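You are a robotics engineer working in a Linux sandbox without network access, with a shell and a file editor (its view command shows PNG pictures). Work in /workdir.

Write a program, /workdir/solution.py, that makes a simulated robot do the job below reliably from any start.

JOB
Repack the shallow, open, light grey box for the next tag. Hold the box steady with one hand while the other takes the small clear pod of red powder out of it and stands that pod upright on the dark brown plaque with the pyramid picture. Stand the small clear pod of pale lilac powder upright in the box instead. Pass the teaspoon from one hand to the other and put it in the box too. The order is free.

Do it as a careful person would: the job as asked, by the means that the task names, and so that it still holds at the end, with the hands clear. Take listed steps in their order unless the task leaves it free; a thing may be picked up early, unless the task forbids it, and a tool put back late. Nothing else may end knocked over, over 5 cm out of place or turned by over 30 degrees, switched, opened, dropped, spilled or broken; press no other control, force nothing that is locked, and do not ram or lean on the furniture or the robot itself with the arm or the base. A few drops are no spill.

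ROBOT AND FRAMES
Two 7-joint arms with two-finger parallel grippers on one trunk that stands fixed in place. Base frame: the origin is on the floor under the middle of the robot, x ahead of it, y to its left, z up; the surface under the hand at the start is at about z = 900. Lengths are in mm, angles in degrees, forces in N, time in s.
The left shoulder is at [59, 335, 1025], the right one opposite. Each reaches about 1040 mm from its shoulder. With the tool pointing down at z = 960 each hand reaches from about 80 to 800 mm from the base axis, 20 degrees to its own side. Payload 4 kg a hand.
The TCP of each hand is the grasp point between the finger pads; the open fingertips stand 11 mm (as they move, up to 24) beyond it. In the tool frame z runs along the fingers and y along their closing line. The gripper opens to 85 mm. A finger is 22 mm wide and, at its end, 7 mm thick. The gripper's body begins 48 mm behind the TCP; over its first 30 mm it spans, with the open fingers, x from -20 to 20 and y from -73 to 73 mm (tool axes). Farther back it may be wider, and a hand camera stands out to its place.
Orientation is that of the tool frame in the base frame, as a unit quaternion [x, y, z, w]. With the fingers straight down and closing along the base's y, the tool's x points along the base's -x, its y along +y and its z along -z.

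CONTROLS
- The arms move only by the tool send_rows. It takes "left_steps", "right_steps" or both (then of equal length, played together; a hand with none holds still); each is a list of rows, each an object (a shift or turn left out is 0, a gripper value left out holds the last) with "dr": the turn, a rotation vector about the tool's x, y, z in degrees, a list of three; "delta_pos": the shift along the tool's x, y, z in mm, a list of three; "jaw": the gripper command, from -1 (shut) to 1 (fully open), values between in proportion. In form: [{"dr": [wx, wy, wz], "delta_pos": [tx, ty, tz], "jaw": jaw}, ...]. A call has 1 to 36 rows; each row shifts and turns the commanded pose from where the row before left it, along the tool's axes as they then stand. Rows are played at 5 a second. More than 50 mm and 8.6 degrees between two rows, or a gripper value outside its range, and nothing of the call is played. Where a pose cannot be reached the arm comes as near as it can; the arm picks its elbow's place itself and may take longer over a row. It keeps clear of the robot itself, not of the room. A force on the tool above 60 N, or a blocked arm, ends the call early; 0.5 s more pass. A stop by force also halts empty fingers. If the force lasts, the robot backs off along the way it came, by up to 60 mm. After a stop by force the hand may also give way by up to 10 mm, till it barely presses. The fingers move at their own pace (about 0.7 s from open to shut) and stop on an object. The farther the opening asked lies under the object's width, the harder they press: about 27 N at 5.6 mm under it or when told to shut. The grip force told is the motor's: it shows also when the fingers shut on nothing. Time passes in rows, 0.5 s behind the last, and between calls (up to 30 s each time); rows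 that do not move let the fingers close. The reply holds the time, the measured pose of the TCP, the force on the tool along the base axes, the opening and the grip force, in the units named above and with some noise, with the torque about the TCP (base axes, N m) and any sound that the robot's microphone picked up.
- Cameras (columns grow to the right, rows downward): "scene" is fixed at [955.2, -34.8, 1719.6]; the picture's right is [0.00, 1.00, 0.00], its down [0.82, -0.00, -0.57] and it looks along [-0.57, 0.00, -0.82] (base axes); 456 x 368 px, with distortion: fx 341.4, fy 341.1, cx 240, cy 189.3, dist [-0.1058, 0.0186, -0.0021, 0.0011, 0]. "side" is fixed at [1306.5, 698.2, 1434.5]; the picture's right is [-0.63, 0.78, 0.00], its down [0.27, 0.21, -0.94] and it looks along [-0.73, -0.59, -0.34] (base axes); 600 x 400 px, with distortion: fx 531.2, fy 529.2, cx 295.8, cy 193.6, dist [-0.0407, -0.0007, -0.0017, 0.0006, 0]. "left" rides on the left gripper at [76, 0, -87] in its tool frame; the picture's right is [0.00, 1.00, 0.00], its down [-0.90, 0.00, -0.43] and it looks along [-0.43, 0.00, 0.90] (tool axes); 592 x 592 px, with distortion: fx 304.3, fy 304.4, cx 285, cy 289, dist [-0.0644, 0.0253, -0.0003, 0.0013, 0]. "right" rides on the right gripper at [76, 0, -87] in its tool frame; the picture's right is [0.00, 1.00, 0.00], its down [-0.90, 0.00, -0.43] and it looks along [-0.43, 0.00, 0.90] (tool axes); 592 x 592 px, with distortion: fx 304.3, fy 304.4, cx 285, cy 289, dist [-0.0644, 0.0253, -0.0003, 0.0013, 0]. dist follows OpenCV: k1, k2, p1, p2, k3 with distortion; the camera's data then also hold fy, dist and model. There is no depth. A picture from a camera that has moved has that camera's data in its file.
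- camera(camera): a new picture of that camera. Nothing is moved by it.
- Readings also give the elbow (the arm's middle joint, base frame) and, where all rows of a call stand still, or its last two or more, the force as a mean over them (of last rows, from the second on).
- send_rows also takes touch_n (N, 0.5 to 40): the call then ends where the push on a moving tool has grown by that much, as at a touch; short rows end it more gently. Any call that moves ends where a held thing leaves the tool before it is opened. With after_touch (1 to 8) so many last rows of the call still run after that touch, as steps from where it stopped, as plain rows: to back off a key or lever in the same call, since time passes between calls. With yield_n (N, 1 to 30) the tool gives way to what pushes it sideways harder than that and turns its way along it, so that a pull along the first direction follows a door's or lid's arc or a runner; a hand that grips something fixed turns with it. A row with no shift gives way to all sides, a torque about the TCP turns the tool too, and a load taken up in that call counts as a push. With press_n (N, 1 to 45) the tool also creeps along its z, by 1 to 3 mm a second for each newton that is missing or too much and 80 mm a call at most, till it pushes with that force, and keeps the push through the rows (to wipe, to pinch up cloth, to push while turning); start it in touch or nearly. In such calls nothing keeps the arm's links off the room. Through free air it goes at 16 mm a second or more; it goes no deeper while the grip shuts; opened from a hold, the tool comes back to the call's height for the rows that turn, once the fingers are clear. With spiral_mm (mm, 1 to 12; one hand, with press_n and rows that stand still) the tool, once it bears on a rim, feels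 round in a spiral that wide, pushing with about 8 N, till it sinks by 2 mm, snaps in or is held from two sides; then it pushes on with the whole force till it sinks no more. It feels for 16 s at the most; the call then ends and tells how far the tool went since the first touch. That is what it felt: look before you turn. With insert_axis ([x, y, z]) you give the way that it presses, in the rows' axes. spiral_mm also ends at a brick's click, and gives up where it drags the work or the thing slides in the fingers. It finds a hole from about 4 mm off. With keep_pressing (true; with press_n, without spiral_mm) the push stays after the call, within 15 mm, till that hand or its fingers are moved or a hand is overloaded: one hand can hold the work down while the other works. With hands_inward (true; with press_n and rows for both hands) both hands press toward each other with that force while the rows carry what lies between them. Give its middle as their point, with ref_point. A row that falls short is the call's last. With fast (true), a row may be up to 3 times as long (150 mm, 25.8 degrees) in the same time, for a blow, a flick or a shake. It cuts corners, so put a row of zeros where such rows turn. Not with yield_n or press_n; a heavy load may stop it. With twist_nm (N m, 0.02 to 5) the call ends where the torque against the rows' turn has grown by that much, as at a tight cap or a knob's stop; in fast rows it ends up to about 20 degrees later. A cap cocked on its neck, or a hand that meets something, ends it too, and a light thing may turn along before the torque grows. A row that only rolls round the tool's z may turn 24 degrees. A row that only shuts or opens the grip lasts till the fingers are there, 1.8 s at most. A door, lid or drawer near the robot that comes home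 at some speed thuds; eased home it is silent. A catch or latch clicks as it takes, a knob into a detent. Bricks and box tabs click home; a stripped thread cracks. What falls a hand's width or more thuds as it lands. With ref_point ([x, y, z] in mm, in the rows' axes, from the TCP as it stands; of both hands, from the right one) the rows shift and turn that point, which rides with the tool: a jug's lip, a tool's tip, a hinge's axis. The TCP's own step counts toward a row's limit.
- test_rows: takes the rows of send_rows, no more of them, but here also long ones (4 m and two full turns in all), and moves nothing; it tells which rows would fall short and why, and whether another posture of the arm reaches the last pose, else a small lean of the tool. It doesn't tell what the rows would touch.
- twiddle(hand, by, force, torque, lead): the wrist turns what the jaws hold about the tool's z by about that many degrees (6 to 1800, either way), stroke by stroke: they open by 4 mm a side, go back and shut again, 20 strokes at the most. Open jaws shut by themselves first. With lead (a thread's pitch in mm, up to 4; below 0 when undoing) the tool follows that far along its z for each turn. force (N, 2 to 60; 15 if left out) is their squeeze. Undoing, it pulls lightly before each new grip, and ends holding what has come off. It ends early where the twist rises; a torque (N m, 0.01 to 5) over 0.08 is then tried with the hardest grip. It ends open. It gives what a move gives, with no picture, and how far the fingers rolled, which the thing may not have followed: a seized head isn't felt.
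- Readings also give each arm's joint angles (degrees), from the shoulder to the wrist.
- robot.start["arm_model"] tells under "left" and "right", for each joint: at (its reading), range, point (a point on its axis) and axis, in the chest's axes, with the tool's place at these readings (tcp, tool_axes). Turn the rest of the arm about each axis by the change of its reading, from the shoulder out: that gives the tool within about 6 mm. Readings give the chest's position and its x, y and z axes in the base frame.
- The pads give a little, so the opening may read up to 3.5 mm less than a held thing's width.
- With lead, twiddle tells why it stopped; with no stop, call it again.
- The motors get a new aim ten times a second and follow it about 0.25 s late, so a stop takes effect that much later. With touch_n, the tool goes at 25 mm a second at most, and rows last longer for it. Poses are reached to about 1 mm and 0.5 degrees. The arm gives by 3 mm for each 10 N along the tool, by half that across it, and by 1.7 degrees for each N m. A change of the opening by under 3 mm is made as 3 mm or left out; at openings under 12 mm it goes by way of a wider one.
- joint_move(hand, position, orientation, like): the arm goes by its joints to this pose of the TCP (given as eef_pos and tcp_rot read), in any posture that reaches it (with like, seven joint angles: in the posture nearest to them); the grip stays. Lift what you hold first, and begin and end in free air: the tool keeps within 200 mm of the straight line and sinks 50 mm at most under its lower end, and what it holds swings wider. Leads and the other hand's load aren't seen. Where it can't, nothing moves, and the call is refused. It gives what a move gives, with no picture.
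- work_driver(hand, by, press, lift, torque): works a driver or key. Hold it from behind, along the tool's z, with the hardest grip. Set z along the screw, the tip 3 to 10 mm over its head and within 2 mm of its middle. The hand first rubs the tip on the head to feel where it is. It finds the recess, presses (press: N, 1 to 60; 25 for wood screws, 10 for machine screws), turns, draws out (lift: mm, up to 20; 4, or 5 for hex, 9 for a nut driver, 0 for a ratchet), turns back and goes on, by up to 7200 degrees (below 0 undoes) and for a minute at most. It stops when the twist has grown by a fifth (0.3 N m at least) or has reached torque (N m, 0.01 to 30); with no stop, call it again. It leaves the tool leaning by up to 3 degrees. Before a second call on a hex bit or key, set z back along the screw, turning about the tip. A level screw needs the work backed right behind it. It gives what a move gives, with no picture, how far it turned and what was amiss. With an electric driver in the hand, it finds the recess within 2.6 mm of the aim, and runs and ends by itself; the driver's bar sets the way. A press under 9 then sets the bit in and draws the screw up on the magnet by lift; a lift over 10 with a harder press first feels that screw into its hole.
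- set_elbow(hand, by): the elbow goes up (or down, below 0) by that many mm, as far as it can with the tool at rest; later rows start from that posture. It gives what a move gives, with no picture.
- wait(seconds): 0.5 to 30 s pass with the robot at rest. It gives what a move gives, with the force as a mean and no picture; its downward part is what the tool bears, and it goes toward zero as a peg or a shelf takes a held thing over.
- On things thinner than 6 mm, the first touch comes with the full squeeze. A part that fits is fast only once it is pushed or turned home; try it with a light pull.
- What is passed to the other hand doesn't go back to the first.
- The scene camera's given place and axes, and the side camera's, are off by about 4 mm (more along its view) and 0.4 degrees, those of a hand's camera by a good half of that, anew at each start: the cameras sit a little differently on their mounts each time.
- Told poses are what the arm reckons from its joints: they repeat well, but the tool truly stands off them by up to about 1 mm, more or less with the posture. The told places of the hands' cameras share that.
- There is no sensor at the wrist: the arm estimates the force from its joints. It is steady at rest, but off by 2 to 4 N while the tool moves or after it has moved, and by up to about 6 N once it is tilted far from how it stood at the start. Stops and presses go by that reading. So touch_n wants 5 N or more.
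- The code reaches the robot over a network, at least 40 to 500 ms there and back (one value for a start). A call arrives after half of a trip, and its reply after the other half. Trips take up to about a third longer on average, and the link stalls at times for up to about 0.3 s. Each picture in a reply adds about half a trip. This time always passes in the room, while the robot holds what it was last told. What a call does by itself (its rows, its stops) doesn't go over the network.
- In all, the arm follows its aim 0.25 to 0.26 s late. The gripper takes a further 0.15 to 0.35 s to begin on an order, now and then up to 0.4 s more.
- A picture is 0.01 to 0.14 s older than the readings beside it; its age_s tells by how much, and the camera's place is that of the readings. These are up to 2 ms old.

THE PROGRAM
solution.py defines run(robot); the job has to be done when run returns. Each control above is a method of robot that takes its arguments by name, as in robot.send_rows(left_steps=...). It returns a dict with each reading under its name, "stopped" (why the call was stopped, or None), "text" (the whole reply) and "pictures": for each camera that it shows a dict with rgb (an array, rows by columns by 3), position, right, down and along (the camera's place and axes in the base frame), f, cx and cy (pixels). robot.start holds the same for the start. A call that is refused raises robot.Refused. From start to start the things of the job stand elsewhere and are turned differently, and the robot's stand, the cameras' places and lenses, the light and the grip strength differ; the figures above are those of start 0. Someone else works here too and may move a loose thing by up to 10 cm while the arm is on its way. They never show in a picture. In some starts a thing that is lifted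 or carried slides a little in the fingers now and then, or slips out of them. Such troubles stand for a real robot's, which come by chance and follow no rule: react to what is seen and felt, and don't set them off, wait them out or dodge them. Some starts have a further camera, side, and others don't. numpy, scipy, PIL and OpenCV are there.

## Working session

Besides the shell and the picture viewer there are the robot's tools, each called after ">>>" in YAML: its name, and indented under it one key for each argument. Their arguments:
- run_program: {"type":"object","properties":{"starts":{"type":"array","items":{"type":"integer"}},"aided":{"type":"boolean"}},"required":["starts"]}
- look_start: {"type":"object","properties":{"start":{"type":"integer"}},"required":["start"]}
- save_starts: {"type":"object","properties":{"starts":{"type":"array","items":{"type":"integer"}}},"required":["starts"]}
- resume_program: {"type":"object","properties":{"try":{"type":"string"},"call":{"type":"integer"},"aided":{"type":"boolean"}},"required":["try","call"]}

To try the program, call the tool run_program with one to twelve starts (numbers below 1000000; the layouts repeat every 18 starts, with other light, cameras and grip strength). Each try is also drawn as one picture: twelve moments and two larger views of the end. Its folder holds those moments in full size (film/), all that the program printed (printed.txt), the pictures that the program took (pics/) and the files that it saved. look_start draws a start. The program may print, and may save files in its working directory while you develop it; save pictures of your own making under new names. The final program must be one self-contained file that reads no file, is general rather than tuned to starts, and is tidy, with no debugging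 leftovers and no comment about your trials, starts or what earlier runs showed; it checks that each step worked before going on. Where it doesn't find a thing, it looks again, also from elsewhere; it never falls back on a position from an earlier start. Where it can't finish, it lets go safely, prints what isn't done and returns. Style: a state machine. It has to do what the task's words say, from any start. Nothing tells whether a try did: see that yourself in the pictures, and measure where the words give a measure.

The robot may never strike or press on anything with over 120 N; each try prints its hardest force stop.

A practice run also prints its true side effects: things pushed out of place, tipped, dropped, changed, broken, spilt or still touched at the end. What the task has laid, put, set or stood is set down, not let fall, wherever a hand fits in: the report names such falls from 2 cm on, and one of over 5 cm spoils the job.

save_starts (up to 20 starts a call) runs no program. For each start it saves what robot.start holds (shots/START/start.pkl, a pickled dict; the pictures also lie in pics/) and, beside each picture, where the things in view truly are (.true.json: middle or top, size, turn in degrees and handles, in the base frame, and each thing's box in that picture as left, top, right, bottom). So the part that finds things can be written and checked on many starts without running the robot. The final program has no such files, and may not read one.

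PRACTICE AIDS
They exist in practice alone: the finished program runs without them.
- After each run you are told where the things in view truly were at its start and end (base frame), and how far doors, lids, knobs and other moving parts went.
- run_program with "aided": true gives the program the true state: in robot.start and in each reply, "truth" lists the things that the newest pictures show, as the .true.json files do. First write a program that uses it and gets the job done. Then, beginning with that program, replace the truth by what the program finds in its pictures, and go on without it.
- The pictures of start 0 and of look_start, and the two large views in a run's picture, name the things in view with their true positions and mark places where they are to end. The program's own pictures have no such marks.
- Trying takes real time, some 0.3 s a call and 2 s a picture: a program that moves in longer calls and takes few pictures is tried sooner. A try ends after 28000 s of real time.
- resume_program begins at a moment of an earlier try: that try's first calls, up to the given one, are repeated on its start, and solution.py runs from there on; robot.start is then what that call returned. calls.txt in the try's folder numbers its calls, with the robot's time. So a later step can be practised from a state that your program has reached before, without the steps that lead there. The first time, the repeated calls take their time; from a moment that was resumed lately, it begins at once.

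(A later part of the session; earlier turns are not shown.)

View /workdir/runs/007_start57/film.png

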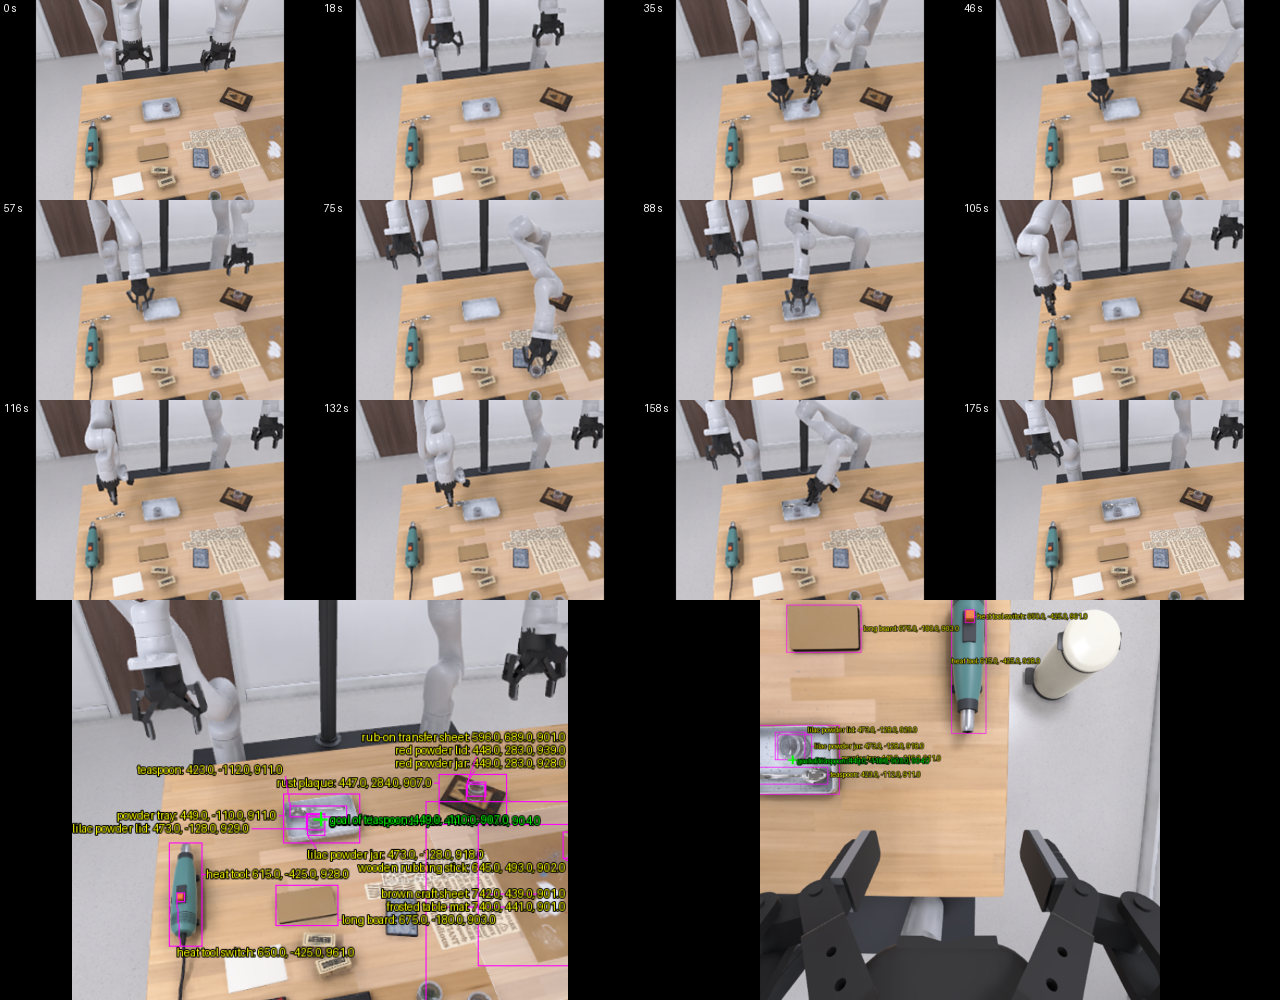

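```bash
cd /workdir && cat build.sh && cat src/a_head.py src/b_vision.py
```

```text
#!/bin/bash
cd /workdir
cat src/a_head.py src/b_vision.py src/c_arm.py src/d_job.py > final.py
if [ "$1" = final ]; then cp final.py solution.py; else cat final.py dev/harness.py $2 > solution.py; fi
python3 -m pyflakes final.py 2>/dev/null; python3 -c "import ast;ast.parse(open('solution.py').read())"; wc -l final.py
"""Repack the grey box: red pod out onto the plaque, lilac pod in, teaspoon passed over and in.

Things are found by fitting their known outlines to the cameras' pictures. A state machine
runs the steps, checks each by sight or by the fingers' opening, and repeats one that failed.
Lengths are in mm and angles in degrees, in the robot's base frame.
"""
import math
from collections import Counter, namedtuple
from contextlib import suppress
from enum import Enum, auto
from itertools import product

import cv2
import numpy as np
from scipy.ndimage import distance_transform_edt
from scipy.spatial.transform import Rotation

TABLE = 900.0
UP = np.array([0.0, 0.0, 1.0])
WIDE_OPEN = 85.0


# ---------------------------------------------------------------- geometry

def heading(degrees):
    return np.array([math.cos(math.radians(degrees)), math.sin(math.radians(degrees)), 0.0])


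def bearing(vector):
    return math.degrees(math.atan2(vector[1], vector[0]))


def nearest_angle(angle, to, period=360.0):
    return angle + period * round((to - angle) / period)


def apart(a, b):
    return math.hypot(a[0] - b[0], a[1] - b[1])


def at_height(point, z):
    return np.array([point[0], point[1], z], float)


def turned(yaw):
    return np.column_stack([heading(yaw), heading(yaw + 90), UP])


def tool_axes(azimuth, tilt):
    """The tool with its camera toward the azimuth and its fingers swung that way by the tilt."""
    side, lean = heading(azimuth), math.radians(tilt)
    x = side * math.cos(lean) + UP * math.sin(lean)
    z = side * math.sin(lean) - UP * math.cos(lean)
    return np.column_stack([x, np.cross(z, x), z])


def fingertip(gap):
    """How far the fingertips stand beyond the TCP at an opening; they swing on an arc."""
    return math.sqrt(57.15 ** 2 - (gap / 2 - 5) ** 2) - 32.1


def block(xs, ys, zs):
    return np.array([(x, y, z) for x in xs for y in ys for z in zs], float)


class Found(namedtuple("Found", "at yaw score", defaults=(0.0, 0.0))):
    """Where a thing stands (the middle of its foot), how it is turned and how well it fitted."""

    def place(self, local):
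        return self.at + np.asarray(local, float) @ turned(self.yaw).T

    def local(self, points):
        return (points - self.at) @ turned(self.yaw)

    def beyond(self, points, size):
        """How far points lie outside a rectangle round the thing; below 0 inside it."""
        return (np.abs(self.local(points)[..., :2]) - np.divide(size, 2)).max(-1)


# ---------------------------------------------------------------- seeing

class View:
    """A picture with its camera, as colour channels measured against the table's wood."""

    def __init__(self, shot, hands):
        self.shot = shot
        self.eye = np.array(shot["position"], float)
        self.axes = np.array([shot["right"], shot["down"], shot["along"]], np.float32).T
        self.hidden = self._covered_by(hands)
        rgb = cv2.GaussianBlur(np.asarray(shot["rgb"], np.float32), (0, 0), 0.6) + 4
        red, green, blue = np.log(rgb).transpose(2, 0, 1)
        colour = np.array([red - blue, (red + blue) / 2 - green, np.log(rgb.mean(2))])
        warm, purple, light = colour - self._wood(colour)[:, None, None]
        grey = np.clip(-warm / 0.36 - 0.25, 0, 1)
        self.channels = {
            "warm": warm,
            "purple": purple,
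            "light": light,
            "grey": grey,
            "pale": grey * np.clip(light / 0.3 + 2.7, 0, 1),
            "dim": np.clip(-light / 0.5 - 0.15, 0, 1),
            "dark": np.clip(-light / 0.6 - 0.5, 0, 1),
            "steel": self._steel(warm, light),
        }
        self.prepared = {}

    def _covered_by(self, hands):
        """The pixels that the grippers, each given as (position, axes, gap), may cover."""
        mask = np.zeros(self.shot["rgb"].shape[:2], np.uint8)
        for position, axes, gap in hands:
            inner, tip = gap / 2 - 1.5, fingertip(gap) + 3
            finger = [block((-14, 14), (inner, inner + 13), (-20, tip)),
                      block((-17, 17), (inner, inner + 30), (-45, -8)),
                      block((-20, 20), (inner, 78), (-70, -22))]
            body = [block((-40, 40), (-45, 45), (-90, -66)), block((-50, 100), (-50, 50), (-150, -90)),
                    block((-50, 50), (-50, 50), (-330, -150))]
            for corners in finger + [part * [1, -1, 1] for part in finger] + body:
                corners = position + corners @ axes.T
                if ((corners - self.eye) @ self.axes[:, 2]).min() > 5:
                    pixels = np.stack(self.project(corners), 1).round().astype(np.int32)
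                    cv2.fillConvexPoly(mask, cv2.convexHull(pixels), 1)
        return mask > 0

    def _wood(self, colour):
        """The colour of the warmest large part of the table."""
        grid = np.mgrid[150:1000:8, -600:600:8, TABLE:TABLE + 1].reshape(3, -1).T[:, None]
        seen = np.hstack([self._sample(np.where(self.hidden, np.nan, c), grid) for c in colour])
        seen = seen[np.isfinite(seen).all(1) & (seen[:, 2] > 4.0)]
        if len(seen) < 20:
            seen = colour.reshape(3, -1).T
        return np.median(seen[seen[:, 0] >= np.percentile(seen[:, 0], 80) - 0.17], 0)

    def _ground(self, channel):
        """A channel with all narrow things left out."""
        span = 65.0 * self.shot["f"] / max(self.eye[2] - TABLE, 100.0)
        nearest_seen = distance_transform_edt(self.hidden[::3, ::3], return_distances=False, return_indices=True)
        small = np.clip(channel[::3, ::3][tuple(nearest_seen)] * 80 + 160, 0, 255).astype(np.uint8)
        ground = cv2.medianBlur(small, int(span / 6) * 2 + 3).astype(np.float32)
        return cv2.resize((ground - 160) / 80, channel.shape[::-1])

    def _steel(self, warm, light):
        """Steel is colder than wood, warmer than the box's plastic, and it mirrors."""
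        ground = self._ground(warm)
        on_wood = np.maximum((ground - warm) / 0.2, np.abs(light - self._ground(light)) / 0.3) - 0.2
        on_plastic = (warm - ground) / 0.08 - 0.4
        stands_out = np.clip(np.where(ground < -0.38, on_plastic, on_wood), 0, 1)
        return stands_out * np.clip(-warm / 0.2 - 0.3, 0, 1)

    def project(self, points):
        shot = self.shot
        local = (points - self.eye).astype(np.float32) @ self.axes
        depth = np.maximum(local[..., 2], 1e-3)
        x, y = local[..., 0] / depth, local[..., 1] / depth
        k1, k2, p1, p2, k3 = (float(k) for k in shot.get("dist", [0] * 5))
        r = np.minimum(x * x + y * y, 2.0)
        gain = 1 + r * (k1 + r * (k2 + r * k3))
        u = shot["cx"] + shot["f"] * (x * gain + 2 * p1 * x * y + p2 * (r + 2 * x * x))
        v = shot["cy"] + shot.get("fy", shot["f"]) * (y * gain + p1 * (r + 2 * y * y) + 2 * p2 * x * y)
        return np.clip(u, -2000, 3000).astype(np.float32), np.clip(v, -2000, 3000).astype(np.float32)

    def _sample(self, image, points):
        return cv2.remap(image.astype(np.float32, copy=False), *self.project(points), cv2.INTER_LINEAR,
                         borderMode=cv2.BORDER_CONSTANT, borderValue=math.nan)

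    def read(self, name, points, blur=0.0):
        """A channel at a 2-D array of points, blurred by so many mm; NaN where they are not seen."""
        if (name, blur) not in self.prepared:
            image = self.channels[name]
            if blur:
                image = cv2.GaussianBlur(image, (0, 0), blur * self.shot["f"] / (self.eye[2] - TABLE + 30))
            self.prepared[name, blur] = np.where(self.hidden, np.nan, image).astype(np.float32)
        return self._sample(self.prepared[name, blur], points)

    def typical(self, name, points):
        values = self.read(name, points[None])
        return float(np.nanmedian(values)) if np.isfinite(values).any() else math.nan


Probe = namedtuple("Probe", "weight channel inside outside")
PROBE_POINTS = 120


def outline(length, width, corner):
    """Points round a rounded rectangle, evenly spaced, and their outward normals."""
    angle = np.radians(np.arange(361))
    normal = np.column_stack([np.cos(angle + 1e-6), np.sin(angle + 1e-6)])
    ring = np.sign(normal) * [length / 2 - corner, width / 2 - corner] + corner * normal
    way = np.append(0, np.cumsum(np.linalg.norm(np.diff(ring, axis=0), axis=1)))
    marks = (np.arange(PROBE_POINTS) + 0.5) * way[-1] / PROBE_POINTS
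    return [np.column_stack([np.interp(marks, way, a[:, 0]), np.interp(marks, way, a[:, 1]), 0 * marks])
            for a in (ring, normal)]


def filling(ring, z):
    """Points spread over the inside of an outline."""
    return ring[0] * np.resize([0.3, 0.7, 1.0], PROBE_POINTS)[:, None] + z * UP


def silhouette(weight, channel, ring, eye, low, high, offsets, taper=0.0):
    """A probe across the edge that an upright body between two heights shows to the camera."""
    points, normals = ring
    slant = ((eye - points) * normals).sum(1) / max(eye[2] - high, 30.0)
    edge = points + high * UP + normals * np.maximum(slant * (high - low) - taper, 0)[:, None]
    reach = normals * np.resize(offsets, PROBE_POINTS)[:, None]
    return Probe(weight, channel, edge - reach, edge + reach)


class Thing:
    """A model whose probes say where a channel should be high (inside) and low (outside)."""
    step, yaw_step, period, sectors, tries = 8.0, 10.0, 180.0, 4, 6
    likely, sure = 0.4, 0.52

    def __init__(self, name):
        self.name = name

    def probes(self, eye):
        raise NotImplementedError

    def has_its_colour(self, view, found):
        return True

    def same(self, one, other, within):
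        """Whether two poses agree within so many mm and degrees."""
        turn = nearest_angle(one.yaw - other.yaw, 0, self.period) if self.yaw_step < self.period else 0
        return apart(one.at, other.at) < within and abs(turn) < within

    def match(self, view, places, yaw, blur=0.0, thin=1):
        """How well the thing fits at each place: between its mean and its worst sector."""
        turn = turned(yaw)
        probes = self.probes((view.eye - places.mean(0)) @ turn)
        total = seen = 0.0
        for weight, channel, inside, outside in probes:
            value = view.read(channel, places[:, None] + inside[::thin] @ turn.T, blur)
            if outside is not None:
                value = value - view.read(channel, places[:, None] + outside[::thin] @ turn.T, blur)
            value = value.reshape(len(places), self.sectors, -1)
            total = total + weight * np.nan_to_num(value).mean(2)
            seen = seen + weight * np.isfinite(value).mean(2)
        seen = seen / sum(probe.weight for probe in probes)
        mean = total.mean(1) / np.maximum(0.25 + 0.75 * seen.mean(1), 0.55)
        worst = np.where(seen > 0.35, total / np.maximum(seen, 0.35), mean[:, None]).min(1)
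        return 0.6 * mean + 0.4 * np.minimum(worst, mean)

    def refine(self, view, at, yaw):
        step, turn = self.step / 2, self.yaw_step / 2 * (self.yaw_step < self.period)
        while step > 0.2:
            places = at + np.mgrid[-2:3, -2:3, 0:1].reshape(3, -1).T * step
            fits = [(self.match(view, places, angle), angle) for angle in sorted({yaw - turn, yaw, yaw + turn})]
            scores, yaw = max(fits, key=lambda fit: fit[0].max())
            at, step, turn = places[scores.argmax()], step * 0.6, turn * 0.6
        return Found(at, nearest_angle(yaw, 0, self.period), float(scores.max()))

    def candidates(self, view, middle, reach):
        """The likely fits within reach (x, y) of a place, best first."""
        rx, ry = np.broadcast_to(reach, 2)
        places = np.mgrid[-rx:rx + 0.1:self.step, -ry:ry + 0.1:self.step, 0:1].reshape(3, -1).T + middle
        tiles = np.floor((places[:, :2] - places[0, :2]) / (30 * self.step)) @ [1, 1000]
        yaws = np.arange(0, self.period, self.yaw_step)
        scores = np.zeros((len(yaws), len(places)))
        for tile in np.unique(tiles):
            part = tiles == tile
            scores[:, part] = [self.match(view, places[part], yaw, self.step / 2, 5) for yaw in yaws]
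        best, fits = scores.max(0), []
        while len(fits) < self.tries and best.max() > self.likely / 4:
            i = best.argmax()
            fits.append(self.refine(view, places[i], float(yaws[scores[:, i].argmax()])))
            best[np.linalg.norm(places - places[i], axis=1) < 25] = 0
        fits = [fit for fit in fits if fit.score > self.likely and self.has_its_colour(view, fit)]
        return sorted(fits, key=lambda fit: -fit.score)


class Box(Thing):
    """The light grey box; its y runs along its length."""
    size, height, grip = (115.0, 170.0), 22.0, (1.2, 7.0)
    FLOOR, INSIDE = 4.0, (104.0, 159.0)
    RIM, BOTTOM = outline(*size, 12), filling(outline(85, 140, 12), FLOOR)

    def probes(self, eye):
        return [silhouette(0.8, "pale", self.RIM, eye, 0, self.height, [1.5, 4, 8], taper=4),
                Probe(0.2, "pale", self.BOTTOM, None)]


class Plaque(Thing):
    """The dark plaque with its raised, lighter picture; its y runs along its length."""
    size, height = (123.0, 140.0), 14.0
    LEDGE, PICTURE = 7.0, (73.0, 101.0)
    RIM = outline(*size, 5)
    ON_LEDGE, ON_PICTURE = outline(100, 122, 5)[0] + LEDGE * UP, outline(56, 78, 10)[0] + height * UP

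    def probes(self, eye):
        return [silhouette(0.65, "dark", self.RIM, eye, 0, self.LEDGE, [1.5, 4, 8]),
                Probe(0.35, "dark", self.ON_LEDGE, self.ON_PICTURE)]


class Pod(Thing):
    """A clear pod standing upright: a grey ring of lid round a disc of powder."""
    step, yaw_step, period, sectors, tries = 3.0, 360.0, 360.0, 6, 30
    size, height, grip = (43.0, 43.0), 31.0, (38.0, 47.0)
    LID, POWDER, CORE = outline(*size, 21.5), outline(35, 35, 17.5), filling(outline(22, 22, 11), 10)

    def __init__(self, name, **colour):
        super().__init__(name)
        self.colour = colour

    def probes(self, eye):
        slant = np.clip(math.hypot(eye[0], eye[1]) / eye[2] - 0.2, 0, 0.25)
        return [silhouette(0.5 - slant, "dim", self.POWDER, eye, 2, 12, [2, 4, 6]),
                silhouette(0.5 + slant, "grey", self.LID, eye, 0, self.height, [1.5, 3, 5], taper=2),
                Probe(0.3, "dim", self.CORE, None)]

    def has_its_colour(self, view, found):
        powder = found.place(self.CORE)
        return all(low < view.typical(name, powder) < high for name, (low, high) in self.colour.items())


class Spoon(Thing):
    """The teaspoon; its x points from the handle to the bowl."""
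    step, yaw_step, period = 4.0, 6.0, 360.0
    size, height, grip = (138.0, 29.0), 14.0, (2.5, 12.0)
    likely, sure = 0.45, 0.6
    ALONG = [-68, -50, -40, -20, 0, 10, 20]
    RISE = [2, 1.5, 2.5, 6.5, 10.5, 12, 12]
    HALF_WIDTH = [4, 4.2, 4, 3.3, 2.5, 2.2, 2.2]

    def __init__(self, name):
        super().__init__(name)
        reach = np.resize([2.0, 4.0, 7.0], 60)[:, None]
        along = np.append(np.full(9, -68.0), np.linspace(-64, 16, 51))
        side = np.outer(np.resize([1, -1], 60), [0, 1, 0])
        spine = np.column_stack([along, 0 * along, np.interp(along, self.ALONG, self.RISE)])
        half = np.interp(along, self.ALONG, self.HALF_WIDTH)[:, None]
        on_handle, off_handle = spine + side * half * 0.4, spine + side * (half + reach)
        on_handle[:9], off_handle[:9] = spine[:9] + reach[:9] * [1, 0, 0], spine[:9] - reach[:9] * [1, 0, 0]
        normal = np.array([heading(angle) for angle in np.linspace(-150, 150, 60)])
        rim = [46, 0, 8.5] + normal * [23, 14, 0] - 3 * normal[:, :1] * UP
        self.probe = Probe(1.0, "steel", np.vstack([on_handle, rim - normal * reach]),
                           np.vstack([off_handle, rim + normal * reach]))

    def probes(self, eye):
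        return [self.probe]


BOX, PLAQUE, SPOON = Box("box"), Plaque("plaque"), Spoon("teaspoon")
ANY_POD = Pod("pod")
RED_POD = Pod("red pod", warm=(-0.48, 0.05), purple=(0.09, 0.3))
LILAC_POD = Pod("lilac pod", warm=(-0.6, -0.36), purple=(0.046, 0.09), light=(-0.83, -0.1))
```

```bash
cd /workdir && cat src/c_arm.py && cat dev/harness.py
```

```text
# ---------------------------------------------------------------- moving

class Setback(Exception):
    """A step went wrong in a way that a fresh look and another try may mend."""


class OutOfReach(Setback):
    pass


class NotFound(Setback):
    pass


class Grasp(namedtuple("Grasp", "at azimuth tilt opening")):
    """A pose of the tool with the opening that its fingers come with."""

    @classmethod
    def around(cls, point, depth, width, azimuth, tilt, opening):
        """The grasp whose fingertips, once shut to the width, reach past a point by the depth."""
        return cls(point + tool_axes(azimuth, tilt)[:, 2] * (depth - fingertip(width)), azimuth, tilt, opening)

    def hull(self):
        """Points on the fingers, their links and the front of the gripper's body."""
        inner, tip = self.opening / 2, fingertip(self.opening)
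        half = np.vstack([block((-11, 0, 11), (inner, inner + 8), tip - np.arange(0, 26, 5)),
                          block((-15, 0, 15), (inner, inner + 22), [tip - 32]),
                          block((-20, 20), (0, 36, 73), [-48])])
        return self.at + np.vstack([half, half * [1, -1, 1]]) @ tool_axes(self.azimuth, self.tilt).T


Load = namedtuple("Load", "thing foot turn tilt")


class Arm:
    """One arm. Its load tells where the held thing's foot lies in the tool and how it is turned."""
    WRIST, REACH = 309.5, 715.0
    CLEAR, INSPECT, SURVEY = TABLE + 100, TABLE + 130, TABLE + 260
    SHUT = 1.2

    def __init__(self, robot, readings, name):
        self.robot, self.readings, self.name = robot, readings, name
        self.side = 1 if name == "left" else -1
        self.shoulder = np.array(readings["chest position"]) + [59, 335 * self.side, 0]
        self.load = None

    @property
    def position(self):
        return np.array(self.readings[self.name + "_eef_pos"], float)

    @property
    def axes(self):
        return Rotation.from_quat(self.readings[self.name + "_tcp_rot"]).as_matrix()

    @property
    def gap(self):
        return self.readings[self.name + "_finger_gap"]

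    @property
    def azimuth(self):
        """Counted through whole turns, as the last joint has wound them."""
        wound = self.facing(self.position) - self.side * self.readings[self.name + "_joint angles"][6]
        return nearest_angle(bearing(self.axes[:, 1]) + 90, wound)

    @property
    def tilt(self):
        x = self.axes[:, 0]
        return math.degrees(math.atan2(x[2], x @ heading(self.azimuth)))

    def facing(self, point):
        return bearing(point - self.shoulder)

    def tilt_to_reach(self, point, azimuth, least):
        for tilt in range(least, 52, 2):
            wrist = point - self.WRIST * tool_axes(azimuth, tilt)[:, 2]
            if np.linalg.norm(wrist - self.shoulder) < self.REACH:
                return tilt
        return 52

    def unfold(self):
        """Takes the posture, elbow up and wrist unwound, that all later moves begin from."""
        self.readings.update(self.robot.joint_move(
            hand=self.name, position=[330.0, 230.0 * self.side, self.SURVEY],
            orientation=Rotation.from_matrix(tool_axes(0, 20)).as_quat().tolist(),
            like=[15 * self.side, -10, 0, 105, 0, 60, 0]))

    def _send(self, rows, **options):
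        reply = self.robot.send_rows(**{self.name + "_steps": rows}, **options)
        self.readings.update(reply)
        return reply["stopped"]

    def _rows(self, goal, azimuth, tilt, pace):
        axes, way = self.axes, goal - self.position
        begin = np.array([self.azimuth, self.tilt])
        change = np.array([azimuth, tilt]) - begin
        askew = Rotation.from_matrix(tool_axes(*begin).T @ axes).as_rotvec()
        turn = np.linalg.norm(change) + math.degrees(np.linalg.norm(askew))
        count = max(1, math.ceil(np.linalg.norm(way) / pace), math.ceil(turn / 8.3))
        rows = []
        for part in np.arange(1, count + 1) / count:
            then = tool_axes(*(begin + change * part)) @ Rotation.from_rotvec(askew * (1 - part)).as_matrix()
            rows.append({"delta_pos": (axes.T @ way / count).tolist(),
                         "dr": np.degrees(Rotation.from_matrix(axes.T @ then).as_rotvec()).tolist()})
            axes = then
        return rows

    def move(self, goal, azimuth=None, tilt=None, pace=45.0, opening=None):
        """Goes straight to a pose, by so many mm a row; what is left out stays as it is."""
        azimuth = self.azimuth if azimuth is None else azimuth
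        tilt = self.tilt if tilt is None else tilt
        for leg in range(4):
            off, askew = np.linalg.norm(goal - self.position), math.hypot(azimuth - self.azimuth, tilt - self.tilt)
            if off < (2.5 if leg else 1.0) and askew < 1.5:
                return
            rows = self._rows(goal, azimuth, tilt, pace)[:36]
            if opening is not None:
                rows[0]["jaw"] = 2 * opening / WIDE_OPEN - 1
            stopped = self._send(rows)
            if stopped:
                raise Setback(stopped)
            self.check_load()
        if np.linalg.norm(goal - self.position) > 5 or abs(azimuth - self.azimuth) > 10:
            raise OutOfReach(f"the {self.name} hand cannot reach {goal.round()}")

    def feel(self, goal, azimuth, tilt, pace=5.0, force=6.0):
        """Goes gently toward a pose until something is touched; tells how much of the way is left."""
        for _ in range(4):
            before = self.position
            stopped = self._send(self._rows(goal, azimuth, tilt, pace)[:36], touch_n=force)
            self.check_load()
            left = np.linalg.norm(goal - self.position)
            if left < 3.5 or (stopped and np.linalg.norm(self.position - before) < 3):
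                break
        return left

    def set_fingers(self, opening):
        if abs(self.gap - opening) > 1.5:
            self._send([{"jaw": 2 * opening / WIDE_OPEN - 1}])

    def check_load(self):
        if self.load and self.gap < self.SHUT:
            raise Setback(f"the {self.load.thing.name} has left the {self.name} hand")

    def take_on(self, thing, found):
        foot = self.axes.T @ (found.at - self.position) * [1, 0, 1]
        self.load = Load(thing, foot, nearest_angle(0, found.yaw - self.azimuth, 180), self.tilt)

    def carried(self):
        return Found(self.position + self.axes @ self.load.foot, self.azimuth + self.load.turn)

    def position_for(self, foot, azimuth, tilt):
        """Where the tool must be for the load's foot to come to a point."""
        return foot - tool_axes(azimuth, tilt) @ self.load.foot

    def carry(self, foot, azimuth):
        """Takes the load to a point, lifting it first where that lies higher."""
        goal = self.position_for(foot, azimuth, self.load.tilt)
        if self.position[2] < goal[2] - 4:
            self.move(at_height(self.position, goal[2]), pace=15)
        self.move(goal, azimuth, self.load.tilt, pace=25)

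    def release(self, opening):
        self.load = None
        self.set_fingers(opening)
        self.withdraw()

    def withdraw(self):
        """Draws back along the fingers until they are over all things on the table."""
        along, low = self.axes[:, 2], self.CLEAR - self.position[2]
        if low > 3:
            self.move(self.position + along * low / min(along[2], -0.5), pace=25)

    def travel(self, goal, azimuth, tilt, opening):
        if self.load:
            self.move(at_height(self.position, max(self.position[2], self.CLEAR)), pace=15)
            self.move(goal, azimuth, tilt, pace=25)
        else:
            self.withdraw()
            self.move(goal, azimuth, tilt, opening=opening)
            self.set_fingers(opening)

    def hover(self, grasp, opening):
        self.travel(at_height(grasp.at, self.CLEAR), grasp.azimuth, grasp.tilt, opening)

    def overlook(self, spot, height):
        goal = at_height(spot, height) - [60, 0, 0]
        self.travel(goal, 0, self.tilt_to_reach(goal, 0, 20), WIDE_OPEN)

    def park(self):
        self.travel(np.array([380.0, 400.0 * self.side, self.SURVEY]), 0, 20, WIDE_OPEN)




# ======== dev harness
import builtins, pickle, time, traceback
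_log = open('log.txt', 'w')
def log(*a): builtins.print(*a, file=_log, flush=True)
def print(*a):
    log('!!', *a); builtins.print(*[str(x)[:110] for x in a])
NAMES = ('powder tray', 'red powder jar', 'lilac powder jar', 'rust plaque', 'teaspoon')
class Proxy:
    def __init__(s, r):
        s._r = r; s.start = r.start; s.Refused = r.Refused; s.n = 0; s.pic = 0; s.T = {}; s.rd = dict(r.start); s.truth(r.start); s.shots = []
    def truth(s, r):
        for t in r.get('truth', []) or []:
            if t['name'] in NAMES and 'centre' in t:
                o = s.T.get(t['name'])
                if o is None or np.abs(np.array(o['centre']) - t['centre']).max() > 1.5 or abs(o['tilt'] - t['tilt']) > 1 or abs(o['yaw'] - t['yaw']) > 2:
                    log('      T', t['name'], t['centre'], 'yaw', t['yaw'], 'tilt', t['tilt']); s.T[t['name']] = t
    def __getattr__(s, name):
        def call(**kw):
            hook(s, name, kw)
            r = getattr(s._r, name)(**kw); s.n += 1; s.rd.update(r)
            if name == 'camera':
                s.pic += 1; log(f'   {s.n} cam', kw['camera'], 'pic', s.pic); s.truth(r)
                d = {k: v for k, v in s.rd.items() if k not in ('pictures', 'arm_model', 'text')}
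                p = dict(r['pictures'][kw['camera']]); p['rgb'] = cv2.imencode('.png', np.ascontiguousarray(p['rgb']))[1]
                d['pictures'] = {kw['camera']: p}
                pickle.dump(d, open(f'{s.pic:03d}_{STATE[0]}.pkl', 'wb'))
            else:
                h = kw.get('hand') or ('left' if 'left_steps' in kw else 'right')
                log(f'   {s.n} t{r["time"]:.0f} {name[:5]} {h[0]} n={len(kw.get(h + "_steps", []))}{" touch" if "touch_n" in kw else ""}', r[h + '_eef_pos'], 'gap', r[h + '_finger_gap'], 'F', r[h + '_force'], 'j', [round(j) for j in r[h + '_joint angles']], 'STOP ' + r['stopped'][:120] if r['stopped'] else '',
                    ' '.join(l for l in r['text'].split('\n') if 'sound' in l or 'heard' in l or 'microphone' in l)[:150])
            return r
        return call
def hook(s, name, kw): pass
STATE = ['']
def _wrap(name):
    f = getattr(Job, name)
    def g(self):
        STATE[0] = name; log('STATE', name); return f(self)
    setattr(Job, name, g)
for _s in State:
    if _s is not State.FINISH: _wrap(_s.name.lower())
_sight = Table.sightings
def _s2(self, thing, view, near, reach):
    F = _sight(self, thing, view, near, reach)
    if thing is not ANY_POD or len(F) > 1: log('      see', thing.name, [(f.at.round(1).tolist(), round(f.yaw, 1), round(f.score, 2)) for f in F[:3]])
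    return F
Table.sightings = _s2
def run(robot):
    try: Job(Proxy(robot)).run()
    except Exception: log(traceback.format_exc()); raise
```

```bash
cd /workdir && cat src/d_job.py
```

```text
# ---------------------------------------------------------------- finding and taking

class Table:
    """What is known of the things on the table, and the ways to look for them."""
    LOOKOUTS = [(390, 230), (800, 110), (520, -60), (660, 380)]
    MIDDLE, HALF = np.array([600.0, 0.0, TABLE]), (360, 540)

    def __init__(self, robot, arms):
        self.robot, self.arms = robot, arms
        self.known = {}
        self.last_view = None

    def look(self, camera):
        shot = self.robot.camera(camera=camera)["pictures"][camera]
        self.last_view = View(shot, [(arm.position, arm.axes, arm.gap) for arm in self.arms])
        return self.last_view

    def in_box(self, point):
        return BOX in self.known and self.known[BOX].beyond(point, BOX.size) < 0

    def ground(self, point):
        """The point under another one on which a small thing would stand."""
        plaque, rise = self.known.get(PLAQUE), 0.0
        if self.in_box(point):
            rise = BOX.FLOOR
        elif plaque and plaque.beyond(point, PLAQUE.PICTURE) < 0:
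            rise = PLAQUE.height
        elif plaque and plaque.beyond(point, PLAQUE.size) < 0:
            rise = PLAQUE.LEDGE
        return at_height(point, TABLE + rise)

    def footing(self, thing, point):
        return at_height(point, TABLE) if thing in (BOX, PLAQUE) else self.ground(point)

    def sightings(self, thing, view, near, reach):
        fits = thing.candidates(view, self.footing(thing, near), reach)
        return [fit._replace(at=self.footing(thing, fit.at)) for fit in fits]

    def guesses(self, thing, arm):
        """Places where the thing may be: its last one, then what is seen from more and more sides."""
        last = self.known.get(thing)
        spots = [np.array([x, y * arm.side, TABLE]) for x, y in self.LOOKOUTS]
        if last:
            yield last
            spots.insert(0, last.at)
        if last and arm.load:
            yield from self.sightings(thing, self.look("scene"), last.at, 130)[:1]
            for angle in arm.azimuth + np.array([180, 90, -90, 0]):
                yield last._replace(at=last.at + 90 * heading(angle))
        for spot in spots:
            with suppress(OutOfReach):
                arm.overlook(spot, arm.SURVEY)
            yield from self.sightings(thing, self.look(arm.name), spot + [90, 0, 0], (230, 300))[:3]
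        yield from self.sightings(thing, self.look("scene"), self.MIDDLE, self.HALF)[:3]

    def locate(self, thing, arm, stand_over):
        """Finds the thing, and confirms it from the pose that stand_over takes for it."""
        for guess in self.guesses(thing, arm):
            for _ in range(4):
                try:
                    stand_over(guess)
                except OutOfReach:
                    break
                fits = self.sightings(thing, self.look(arm.name), guess.at, 125)
                if not fits:
                    break
                if thing.same(fits[0], guess, 12):
                    if fits[0].score < thing.sure:
                        break
                    self.known[thing] = fits[0]
                    return fits[0]
                guess = fits[0]
        raise NotFound(f"the {thing.name} was not found")

    def inspect(self, thing, arm):
        return self.locate(thing, arm, lambda guess: arm.overlook(guess.at, arm.INSPECT))

    def obstacles(self, thing, found):
        """The solid things beside one that is to be taken, each with its place."""
        others = [(other, place) for other, place in self.known.items()
                  if other not in (thing, BOX) and place.beyond(found.at, other.size) > 0]
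        pods = self.sightings(ANY_POD, self.last_view, found.at, 90)
        return others + [(ANY_POD, pod) for pod in pods if apart(pod.at, found.at) > 40 and pod.score > ANY_POD.sure]

    def room(self, grasp, obstacles):
        """The least distance that the gripper keeps from the box's walls and other things."""
        hull, gaps = grasp.hull(), [20.0]
        for thing, place in obstacles:
            gaps.extend(place.beyond(hull[hull[:, 2] < place.at[2] + thing.height + 2], thing.size))
        box, low = self.known[BOX], hull[hull[:, 2] < TABLE + BOX.height + 2]
        gaps.extend(-box.beyond(low, BOX.INSIDE) if self.in_box(grasp.at) else box.beyond(low, BOX.size))
        return min(gaps)

    def roomiest(self, grasps, thing, found):
        """The first of the grasps that has room enough, or else the one with the most."""
        obstacles = self.obstacles(thing, found)
        return max(grasps, key=lambda grasp: min(self.room(grasp, obstacles), 4.0))


def box_grasp(box):
    """A pinch on the box's right wall, leaning back to leave room for the other hand."""
    wall = box.place((-9, 0.5 - BOX.size[1] / 2, BOX.height))
    return Grasp.around(wall, 11.0, 3.0, box.yaw, 30, 30.0)


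def pod_grasps(arm, pod, azimuth, least_tilt):
    """Grasps of a pod, the better ones first; the last ones take only its lid, over any wall."""
    for (height, least), opening, turn in product([(22, least_tilt), (35, 6)], (64.0, 54.0),
                                                  (0, 25, -25, 50, -50, 75, -75, 90)):
        point = pod.at + height * UP
        tilt = arm.tilt_to_reach(point, azimuth + turn, least)
        yield Grasp.around(point, 12.0, Pod.size[0], azimuth + turn, tilt, opening)


def spoon_grasps(spoon, azimuth, places):
    """Grasps from straight above at the given places along the spoon, the better ones first."""
    for (opening, aside), along in product([(26.0, 0), (20.0, 0), (20.0, 4), (20.0, -4)], places):
        yield Grasp.around(spoon.place((along, aside, 2)), 0.0, 6.0, azimuth, 0, opening)


# ---------------------------------------------------------------- the job

class State(Enum):
    UNFOLD = auto()
    CHOOSE = auto()
    FIND_PLAQUE = auto()
    HOLD_BOX = auto()
    TAKE_RED = auto()
    STAND_RED = auto()
    CHECK_RED = auto()
    TAKE_LILAC = auto()
    STAND_LILAC = auto()
    CHECK_LILAC = auto()
    TAKE_SPOON = auto()
    PASS_SPOON = auto()
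    SIGHT_SPOON = auto()
    RETAKE_SPOON = auto()
    CARRY_SPOON = auto()
    LAY_SPOON = auto()
    CHECK_SPOON = auto()
    FINISH = auto()


Part = namedtuple("Part", "thing first check aim")
PARTS = [Part(RED_POD, State.FIND_PLAQUE, State.CHECK_RED, "stand the red pod on the plaque"),
         Part(LILAC_POD, State.TAKE_LILAC, State.CHECK_LILAC, "stand the lilac pod in the box"),
         Part(SPOON, State.TAKE_SPOON, State.CHECK_SPOON, "pass the teaspoon over and put it in the box")]
RESUME_AT = {State.SIGHT_SPOON: State.CARRY_SPOON, State.LAY_SPOON: State.CARRY_SPOON}


class Job:
    """The state machine. Each state is a method that gives the next one or raises a Setback."""
    SETBACKS = 8
    POD_SEAT, SPOON_LANE = (22, -20, BOX.FLOOR), (-27, 0, BOX.FLOOR)
    POD_HEIGHT, SPOON_HEIGHT = TABLE + 33, TABLE + 46
    HANDS_APART = 52.0

    def __init__(self, robot):
        readings = dict(robot.start)
        self.left, self.right = self.arms = [Arm(robot, readings, name) for name in ("left", "right")]
        self.table = Table(robot, self.arms)
        self.troubles = (Setback, robot.Refused)
        self.part, self.setbacks = None, Counter()
        self.placed, self.confirmed, self.given_up = set(), set(), set()

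    def run(self):
        state = State.UNFOLD
        while state is not State.FINISH:
            try:
                state = getattr(self, state.name.lower())()
            except self.troubles as trouble:
                print(f"{state.name}: {trouble}")
                state = self.after_setback(state, trouble)
        self.finish()

    def after_setback(self, state, trouble):
        """Frees the empty hands; the state is then tried again, unless its part has had too many."""
        for arm in self.arms:
            if arm.load and arm.gap < arm.SHUT:
                self.note_where_left(arm)
                arm.load = None
            if not arm.load:
                with suppress(*self.troubles):
                    arm.withdraw()
        self.setbacks[self.part] += self.SETBACKS // 2 if isinstance(trouble, NotFound) else 1
        if self.setbacks[self.part] < self.SETBACKS:
            return RESUME_AT.get(state, state)
        self.given_up.add(self.part)
        self.let_go()
        return State.CHOOSE

    def note_where_left(self, arm):
        thing, place = arm.load.thing, arm.carried()
        if thing is not BOX:
            self.table.known[thing] = place._replace(at=self.table.ground(place.at))

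    def let_go(self):
        """Sets down whatever is held, where it is, and takes both hands out of the way."""
        for arm in self.arms:
            with suppress(*self.troubles):
                if arm.load and arm.load.thing is not BOX:
                    self.note_where_left(arm)
                    goal = arm.position_for(self.table.known[arm.load.thing].at, arm.azimuth, arm.tilt)
                    arm.feel(goal, arm.azimuth, arm.tilt)
            with suppress(*self.troubles):
                if arm.load:
                    arm.release(min(arm.gap + 18, WIDE_OPEN))
                arm.park()

    def finish(self):
        self.let_go()
        for part in PARTS:
            if part not in self.confirmed:
                print(f"Not done: {part.aim}.")

    def take(self, thing, arm, plan, look_opening=None):
        """Finds the thing, goes down round it, sees that it is still there and shuts on it."""
        def stand_over(guess):
            grasp = plan(guess)
            arm.hover(grasp, look_opening or grasp.opening)

        found = self.table.locate(thing, arm, stand_over)
        grasp = plan(found)
        self.confirmed.clear()
        arm.hover(grasp, grasp.opening)
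        arm.move(grasp.at + 36 * UP, grasp.azimuth, grasp.tilt)
        if arm.feel(grasp.at, grasp.azimuth, grasp.tilt) > 7:
            raise Setback(f"the fingers met something over the {thing.name}")
        seen = thing.refine(self.table.look(arm.name), found.at, found.yaw)
        if seen.score < thing.likely or not thing.same(seen, found, 8):
            raise Setback(f"the {thing.name} is no longer between the fingers")
        arm.set_fingers(0)
        if not thing.grip[0] < arm.gap < thing.grip[1]:
            arm.set_fingers(grasp.opening)
            raise Setback(f"the fingers did not shut on the {thing.name}")
        arm.take_on(thing, found)

    def stand(self, support, seat, azimuth):
        """Carries the pod low over the support, looks at that once more and sets the pod on its seat."""
        arm = self.left

        def stand_over(guess):
            arm.carry(at_height(guess.place(seat), self.POD_HEIGHT), azimuth(guess))

        found = self.table.locate(support, arm, stand_over)
        stand_over(found)
        goal = arm.position_for(found.place(seat) - 2 * UP, azimuth(found), arm.load.tilt)
        if arm.feel(goal, azimuth(found), arm.load.tilt, pace=2.0, force=5.0) > 17:
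            raise Setback(f"the {arm.load.thing.name} met something over the {support.name}")
        self.note_where_left(arm)
        arm.release(62.0)

    def verdict(self, holds, remedy):
        if holds:
            self.placed.add(self.part)
            self.confirmed.add(self.part)
            return State.CHOOSE
        print(f"The {self.part.thing.name} is not in its place.")
        self.setbacks[self.part] += 1
        if self.setbacks[self.part] < self.SETBACKS:
            return remedy
        self.given_up.add(self.part)
        return State.CHOOSE

    def unfold(self):
        for arm in self.arms:
            arm.unfold()
        return State.CHOOSE

    def choose(self):
        """Goes to the first part that is open; then each is seen once more to have stayed so."""
        if self.right.load:
            self.right.release(30.0)
        parts = [part for part in PARTS if part not in self.given_up]
        steps = [(part, part.first) for part in parts if part not in self.placed]
        steps += [(part, part.check) for part in reversed(parts) if part not in self.confirmed]
        if not steps:
            return State.FINISH
        self.part, state = steps[0]
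        return state

    def find_plaque(self):
        self.table.inspect(PLAQUE, self.left)
        return State.HOLD_BOX

    def hold_box(self):
        self.take(BOX, self.right, box_grasp, WIDE_OPEN)
        return State.TAKE_RED

    def take_red(self):
        if not self.right.load:
            return State.HOLD_BOX
        box = self.table.known[BOX]

        def plan(pod):
            lean = int(np.interp(apart(pod.at, self.right.position), (60, 105), (50, 25)))
            return self.table.roomiest(pod_grasps(self.left, pod, box.yaw - 90, lean), RED_POD, pod)

        self.table.known.setdefault(RED_POD, Found(box.place((0, BOX.size[1] / 5, BOX.FLOOR))))
        self.take(RED_POD, self.left, plan)
        return State.STAND_RED

    def stand_red(self):
        if not self.left.load:
            return State.TAKE_RED
        self.stand(PLAQUE, (0, 0, PLAQUE.height), lambda plaque: -90.0)
        return State.CHECK_RED

    def check_red(self):
        pod = self.table.inspect(RED_POD, self.left)
        plaque = self.table.inspect(PLAQUE, self.left)
        return self.verdict(plaque.beyond(pod.at, PLAQUE.PICTURE) < -12, State.TAKE_RED)

    def take_lilac(self):
        def plan(pod):
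            azimuth = max(self.left.facing(pod.at), -20.0)
            return self.table.roomiest(pod_grasps(self.left, pod, azimuth, 38), LILAC_POD, pod)

        self.right.park()
        if BOX not in self.table.known:
            self.table.inspect(BOX, self.left)
        self.take(LILAC_POD, self.left, plan)
        return State.STAND_LILAC

    def stand_lilac(self):
        if not self.left.load:
            return State.TAKE_LILAC
        self.stand(BOX, self.POD_SEAT, lambda box: box.yaw - 20)
        return State.CHECK_LILAC

    def check_lilac(self):
        pod = self.table.inspect(LILAC_POD, self.left)
        box = self.table.inspect(BOX, self.left)
        inside = box.beyond(pod.at, BOX.INSIDE) < -15
        leaves_room = PARTS[-1] in self.placed or box.local(pod.at)[0] > self.POD_SEAT[0] - 10
        return self.verdict(inside and leaves_room, State.TAKE_LILAC)

    def take_spoon(self):
        def plan(spoon):
            azimuth = nearest_angle(spoon.yaw, self.right.facing(spoon.at))
            return self.table.roomiest(spoon_grasps(spoon, azimuth, (6, -2)), SPOON, spoon)

        self.left.park()
        if BOX not in self.table.known:
            self.table.inspect(BOX, self.right)
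        self.take(SPOON, self.right, plan, WIDE_OPEN)
        self.draw_toward_box(self.right)
        return State.PASS_SPOON

    def draw_toward_box(self, arm):
        """Brings the spoon away from its neighbours before it is turned."""
        foot = at_height(arm.carried().at, self.SPOON_HEIGHT)
        way = at_height(self.table.known[BOX].place(self.SPOON_LANE), self.SPOON_HEIGHT) - foot
        arm.carry(foot + way * 100 / max(np.linalg.norm(way), 100), arm.azimuth)

    def over_lane(self, arm, azimuth):
        """Brings the spoon over its lane in the box, as the arm's own camera sees that."""
        def stand_over(box):
            arm.carry(at_height(box.place(self.SPOON_LANE), self.SPOON_HEIGHT), box.yaw + azimuth)

        self.table.locate(BOX, arm, stand_over)

    def pass_spoon(self):
        """The right hand holds the spoon by its neck over the box; the left takes the handle's end."""
        giver, taker = self.right, self.left
        if not giver.load:
            return State.CARRY_SPOON if taker.load else State.TAKE_SPOON
        self.over_lane(giver, -90.0)
        spoon = giver.carried()
        handle = at_height(giver.position - self.HANDS_APART * heading(spoon.yaw), spoon.at[2] + 1.5)
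        for sag in (0, 9):
            grasp = Grasp.around(handle - sag * UP, 12.0, 9.0, spoon.yaw + 180, -34, 30.0)
            taker.travel(grasp.at - 60 * tool_axes(grasp.azimuth, grasp.tilt)[:, 2], grasp.azimuth, grasp.tilt, 30.0)
            giver.check_load()
            if taker.feel(grasp.at, grasp.azimuth, grasp.tilt) > 6:
                raise Setback("the left hand met something on its way to the teaspoon")
            taker.set_fingers(0)
            if SPOON.grip[0] < taker.gap < SPOON.grip[1]:
                break
            taker.set_fingers(grasp.opening)
        else:
            raise Setback("the left hand missed the teaspoon's handle")
        taker.take_on(SPOON, spoon)
        giver.release(30.0)
        taker.check_load()
        return State.SIGHT_SPOON

    def sight_spoon(self):
        """Measures the held spoon and the box in one picture, so that its errors are common to both."""
        watcher, holder = self.right, self.left
        spoon = holder.carried()
        watcher.travel(at_height(spoon.at, watcher.position[2] + 60), watcher.azimuth, 0, WIDE_OPEN)
        view = self.table.look(watcher.name)
        spoons = [fit for fit in SPOON.candidates(view, spoon.at, 25) if SPOON.same(fit, spoon, 25)]
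        boxes = self.table.sightings(BOX, view, self.table.known[BOX].at, 125)
        if not boxes:
            raise Setback("the box is not under the teaspoon")
        self.table.known[BOX] = boxes[0]
        if spoons:
            holder.load = holder.load._replace(foot=holder.axes.T @ (spoons[0].at - holder.position))
        watcher.park()
        return State.LAY_SPOON

    def retake_spoon(self):
        def plan(spoon):
            azimuth = nearest_angle(spoon.yaw, self.left.facing(spoon.at) + 45, 180)
            return self.table.roomiest(spoon_grasps(spoon, azimuth, (6, -10, -25, -40)), SPOON, spoon)

        self.right.park()
        self.take(SPOON, self.left, plan, WIDE_OPEN)
        self.draw_toward_box(self.left)
        return State.CARRY_SPOON

    def carry_spoon(self):
        if not self.left.load:
            return State.CHECK_SPOON
        self.right.park()
        self.over_lane(self.left, nearest_angle(90, self.left.azimuth, 180))
        return State.LAY_SPOON

    def lay_spoon(self):
        """Lowers the spoon until it, or nearly a fingertip, is on the box's floor."""
        arm, box = self.left, self.table.known[BOX]
        if not arm.load:
            return State.CHECK_SPOON
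        azimuth, tilt = nearest_angle(box.yaw + 90, arm.azimuth, 180), max(arm.load.tilt, -25)
        lane = box.place(self.SPOON_LANE)
        pose = Grasp(arm.position_for(lane, azimuth, tilt), azimuth, tilt, arm.gap)
        goal = pose.at + (lane[2] + 1.5 - pose.hull()[:, 2].min()) * UP
        arm.move(goal + 30 * UP, azimuth, tilt, pace=15)
        if arm.feel(goal, azimuth, tilt, pace=2.5, force=5.0) > 10:
            raise Setback("the teaspoon met something over the box")
        self.note_where_left(arm)
        arm.release(24.0)
        return State.CHECK_SPOON

    def check_spoon(self):
        self.right.park()
        spoon = self.table.inspect(SPOON, self.left)
        box = self.table.inspect(BOX, self.left)
        ends = spoon.place([(-SPOON.size[0] / 2, 0, 0), (SPOON.size[0] / 2, 0, 0)])
        return self.verdict(box.beyond(ends, BOX.size).max() < -2, State.RETAKE_SPOON)


def run(robot):
    Job(robot).run()
```

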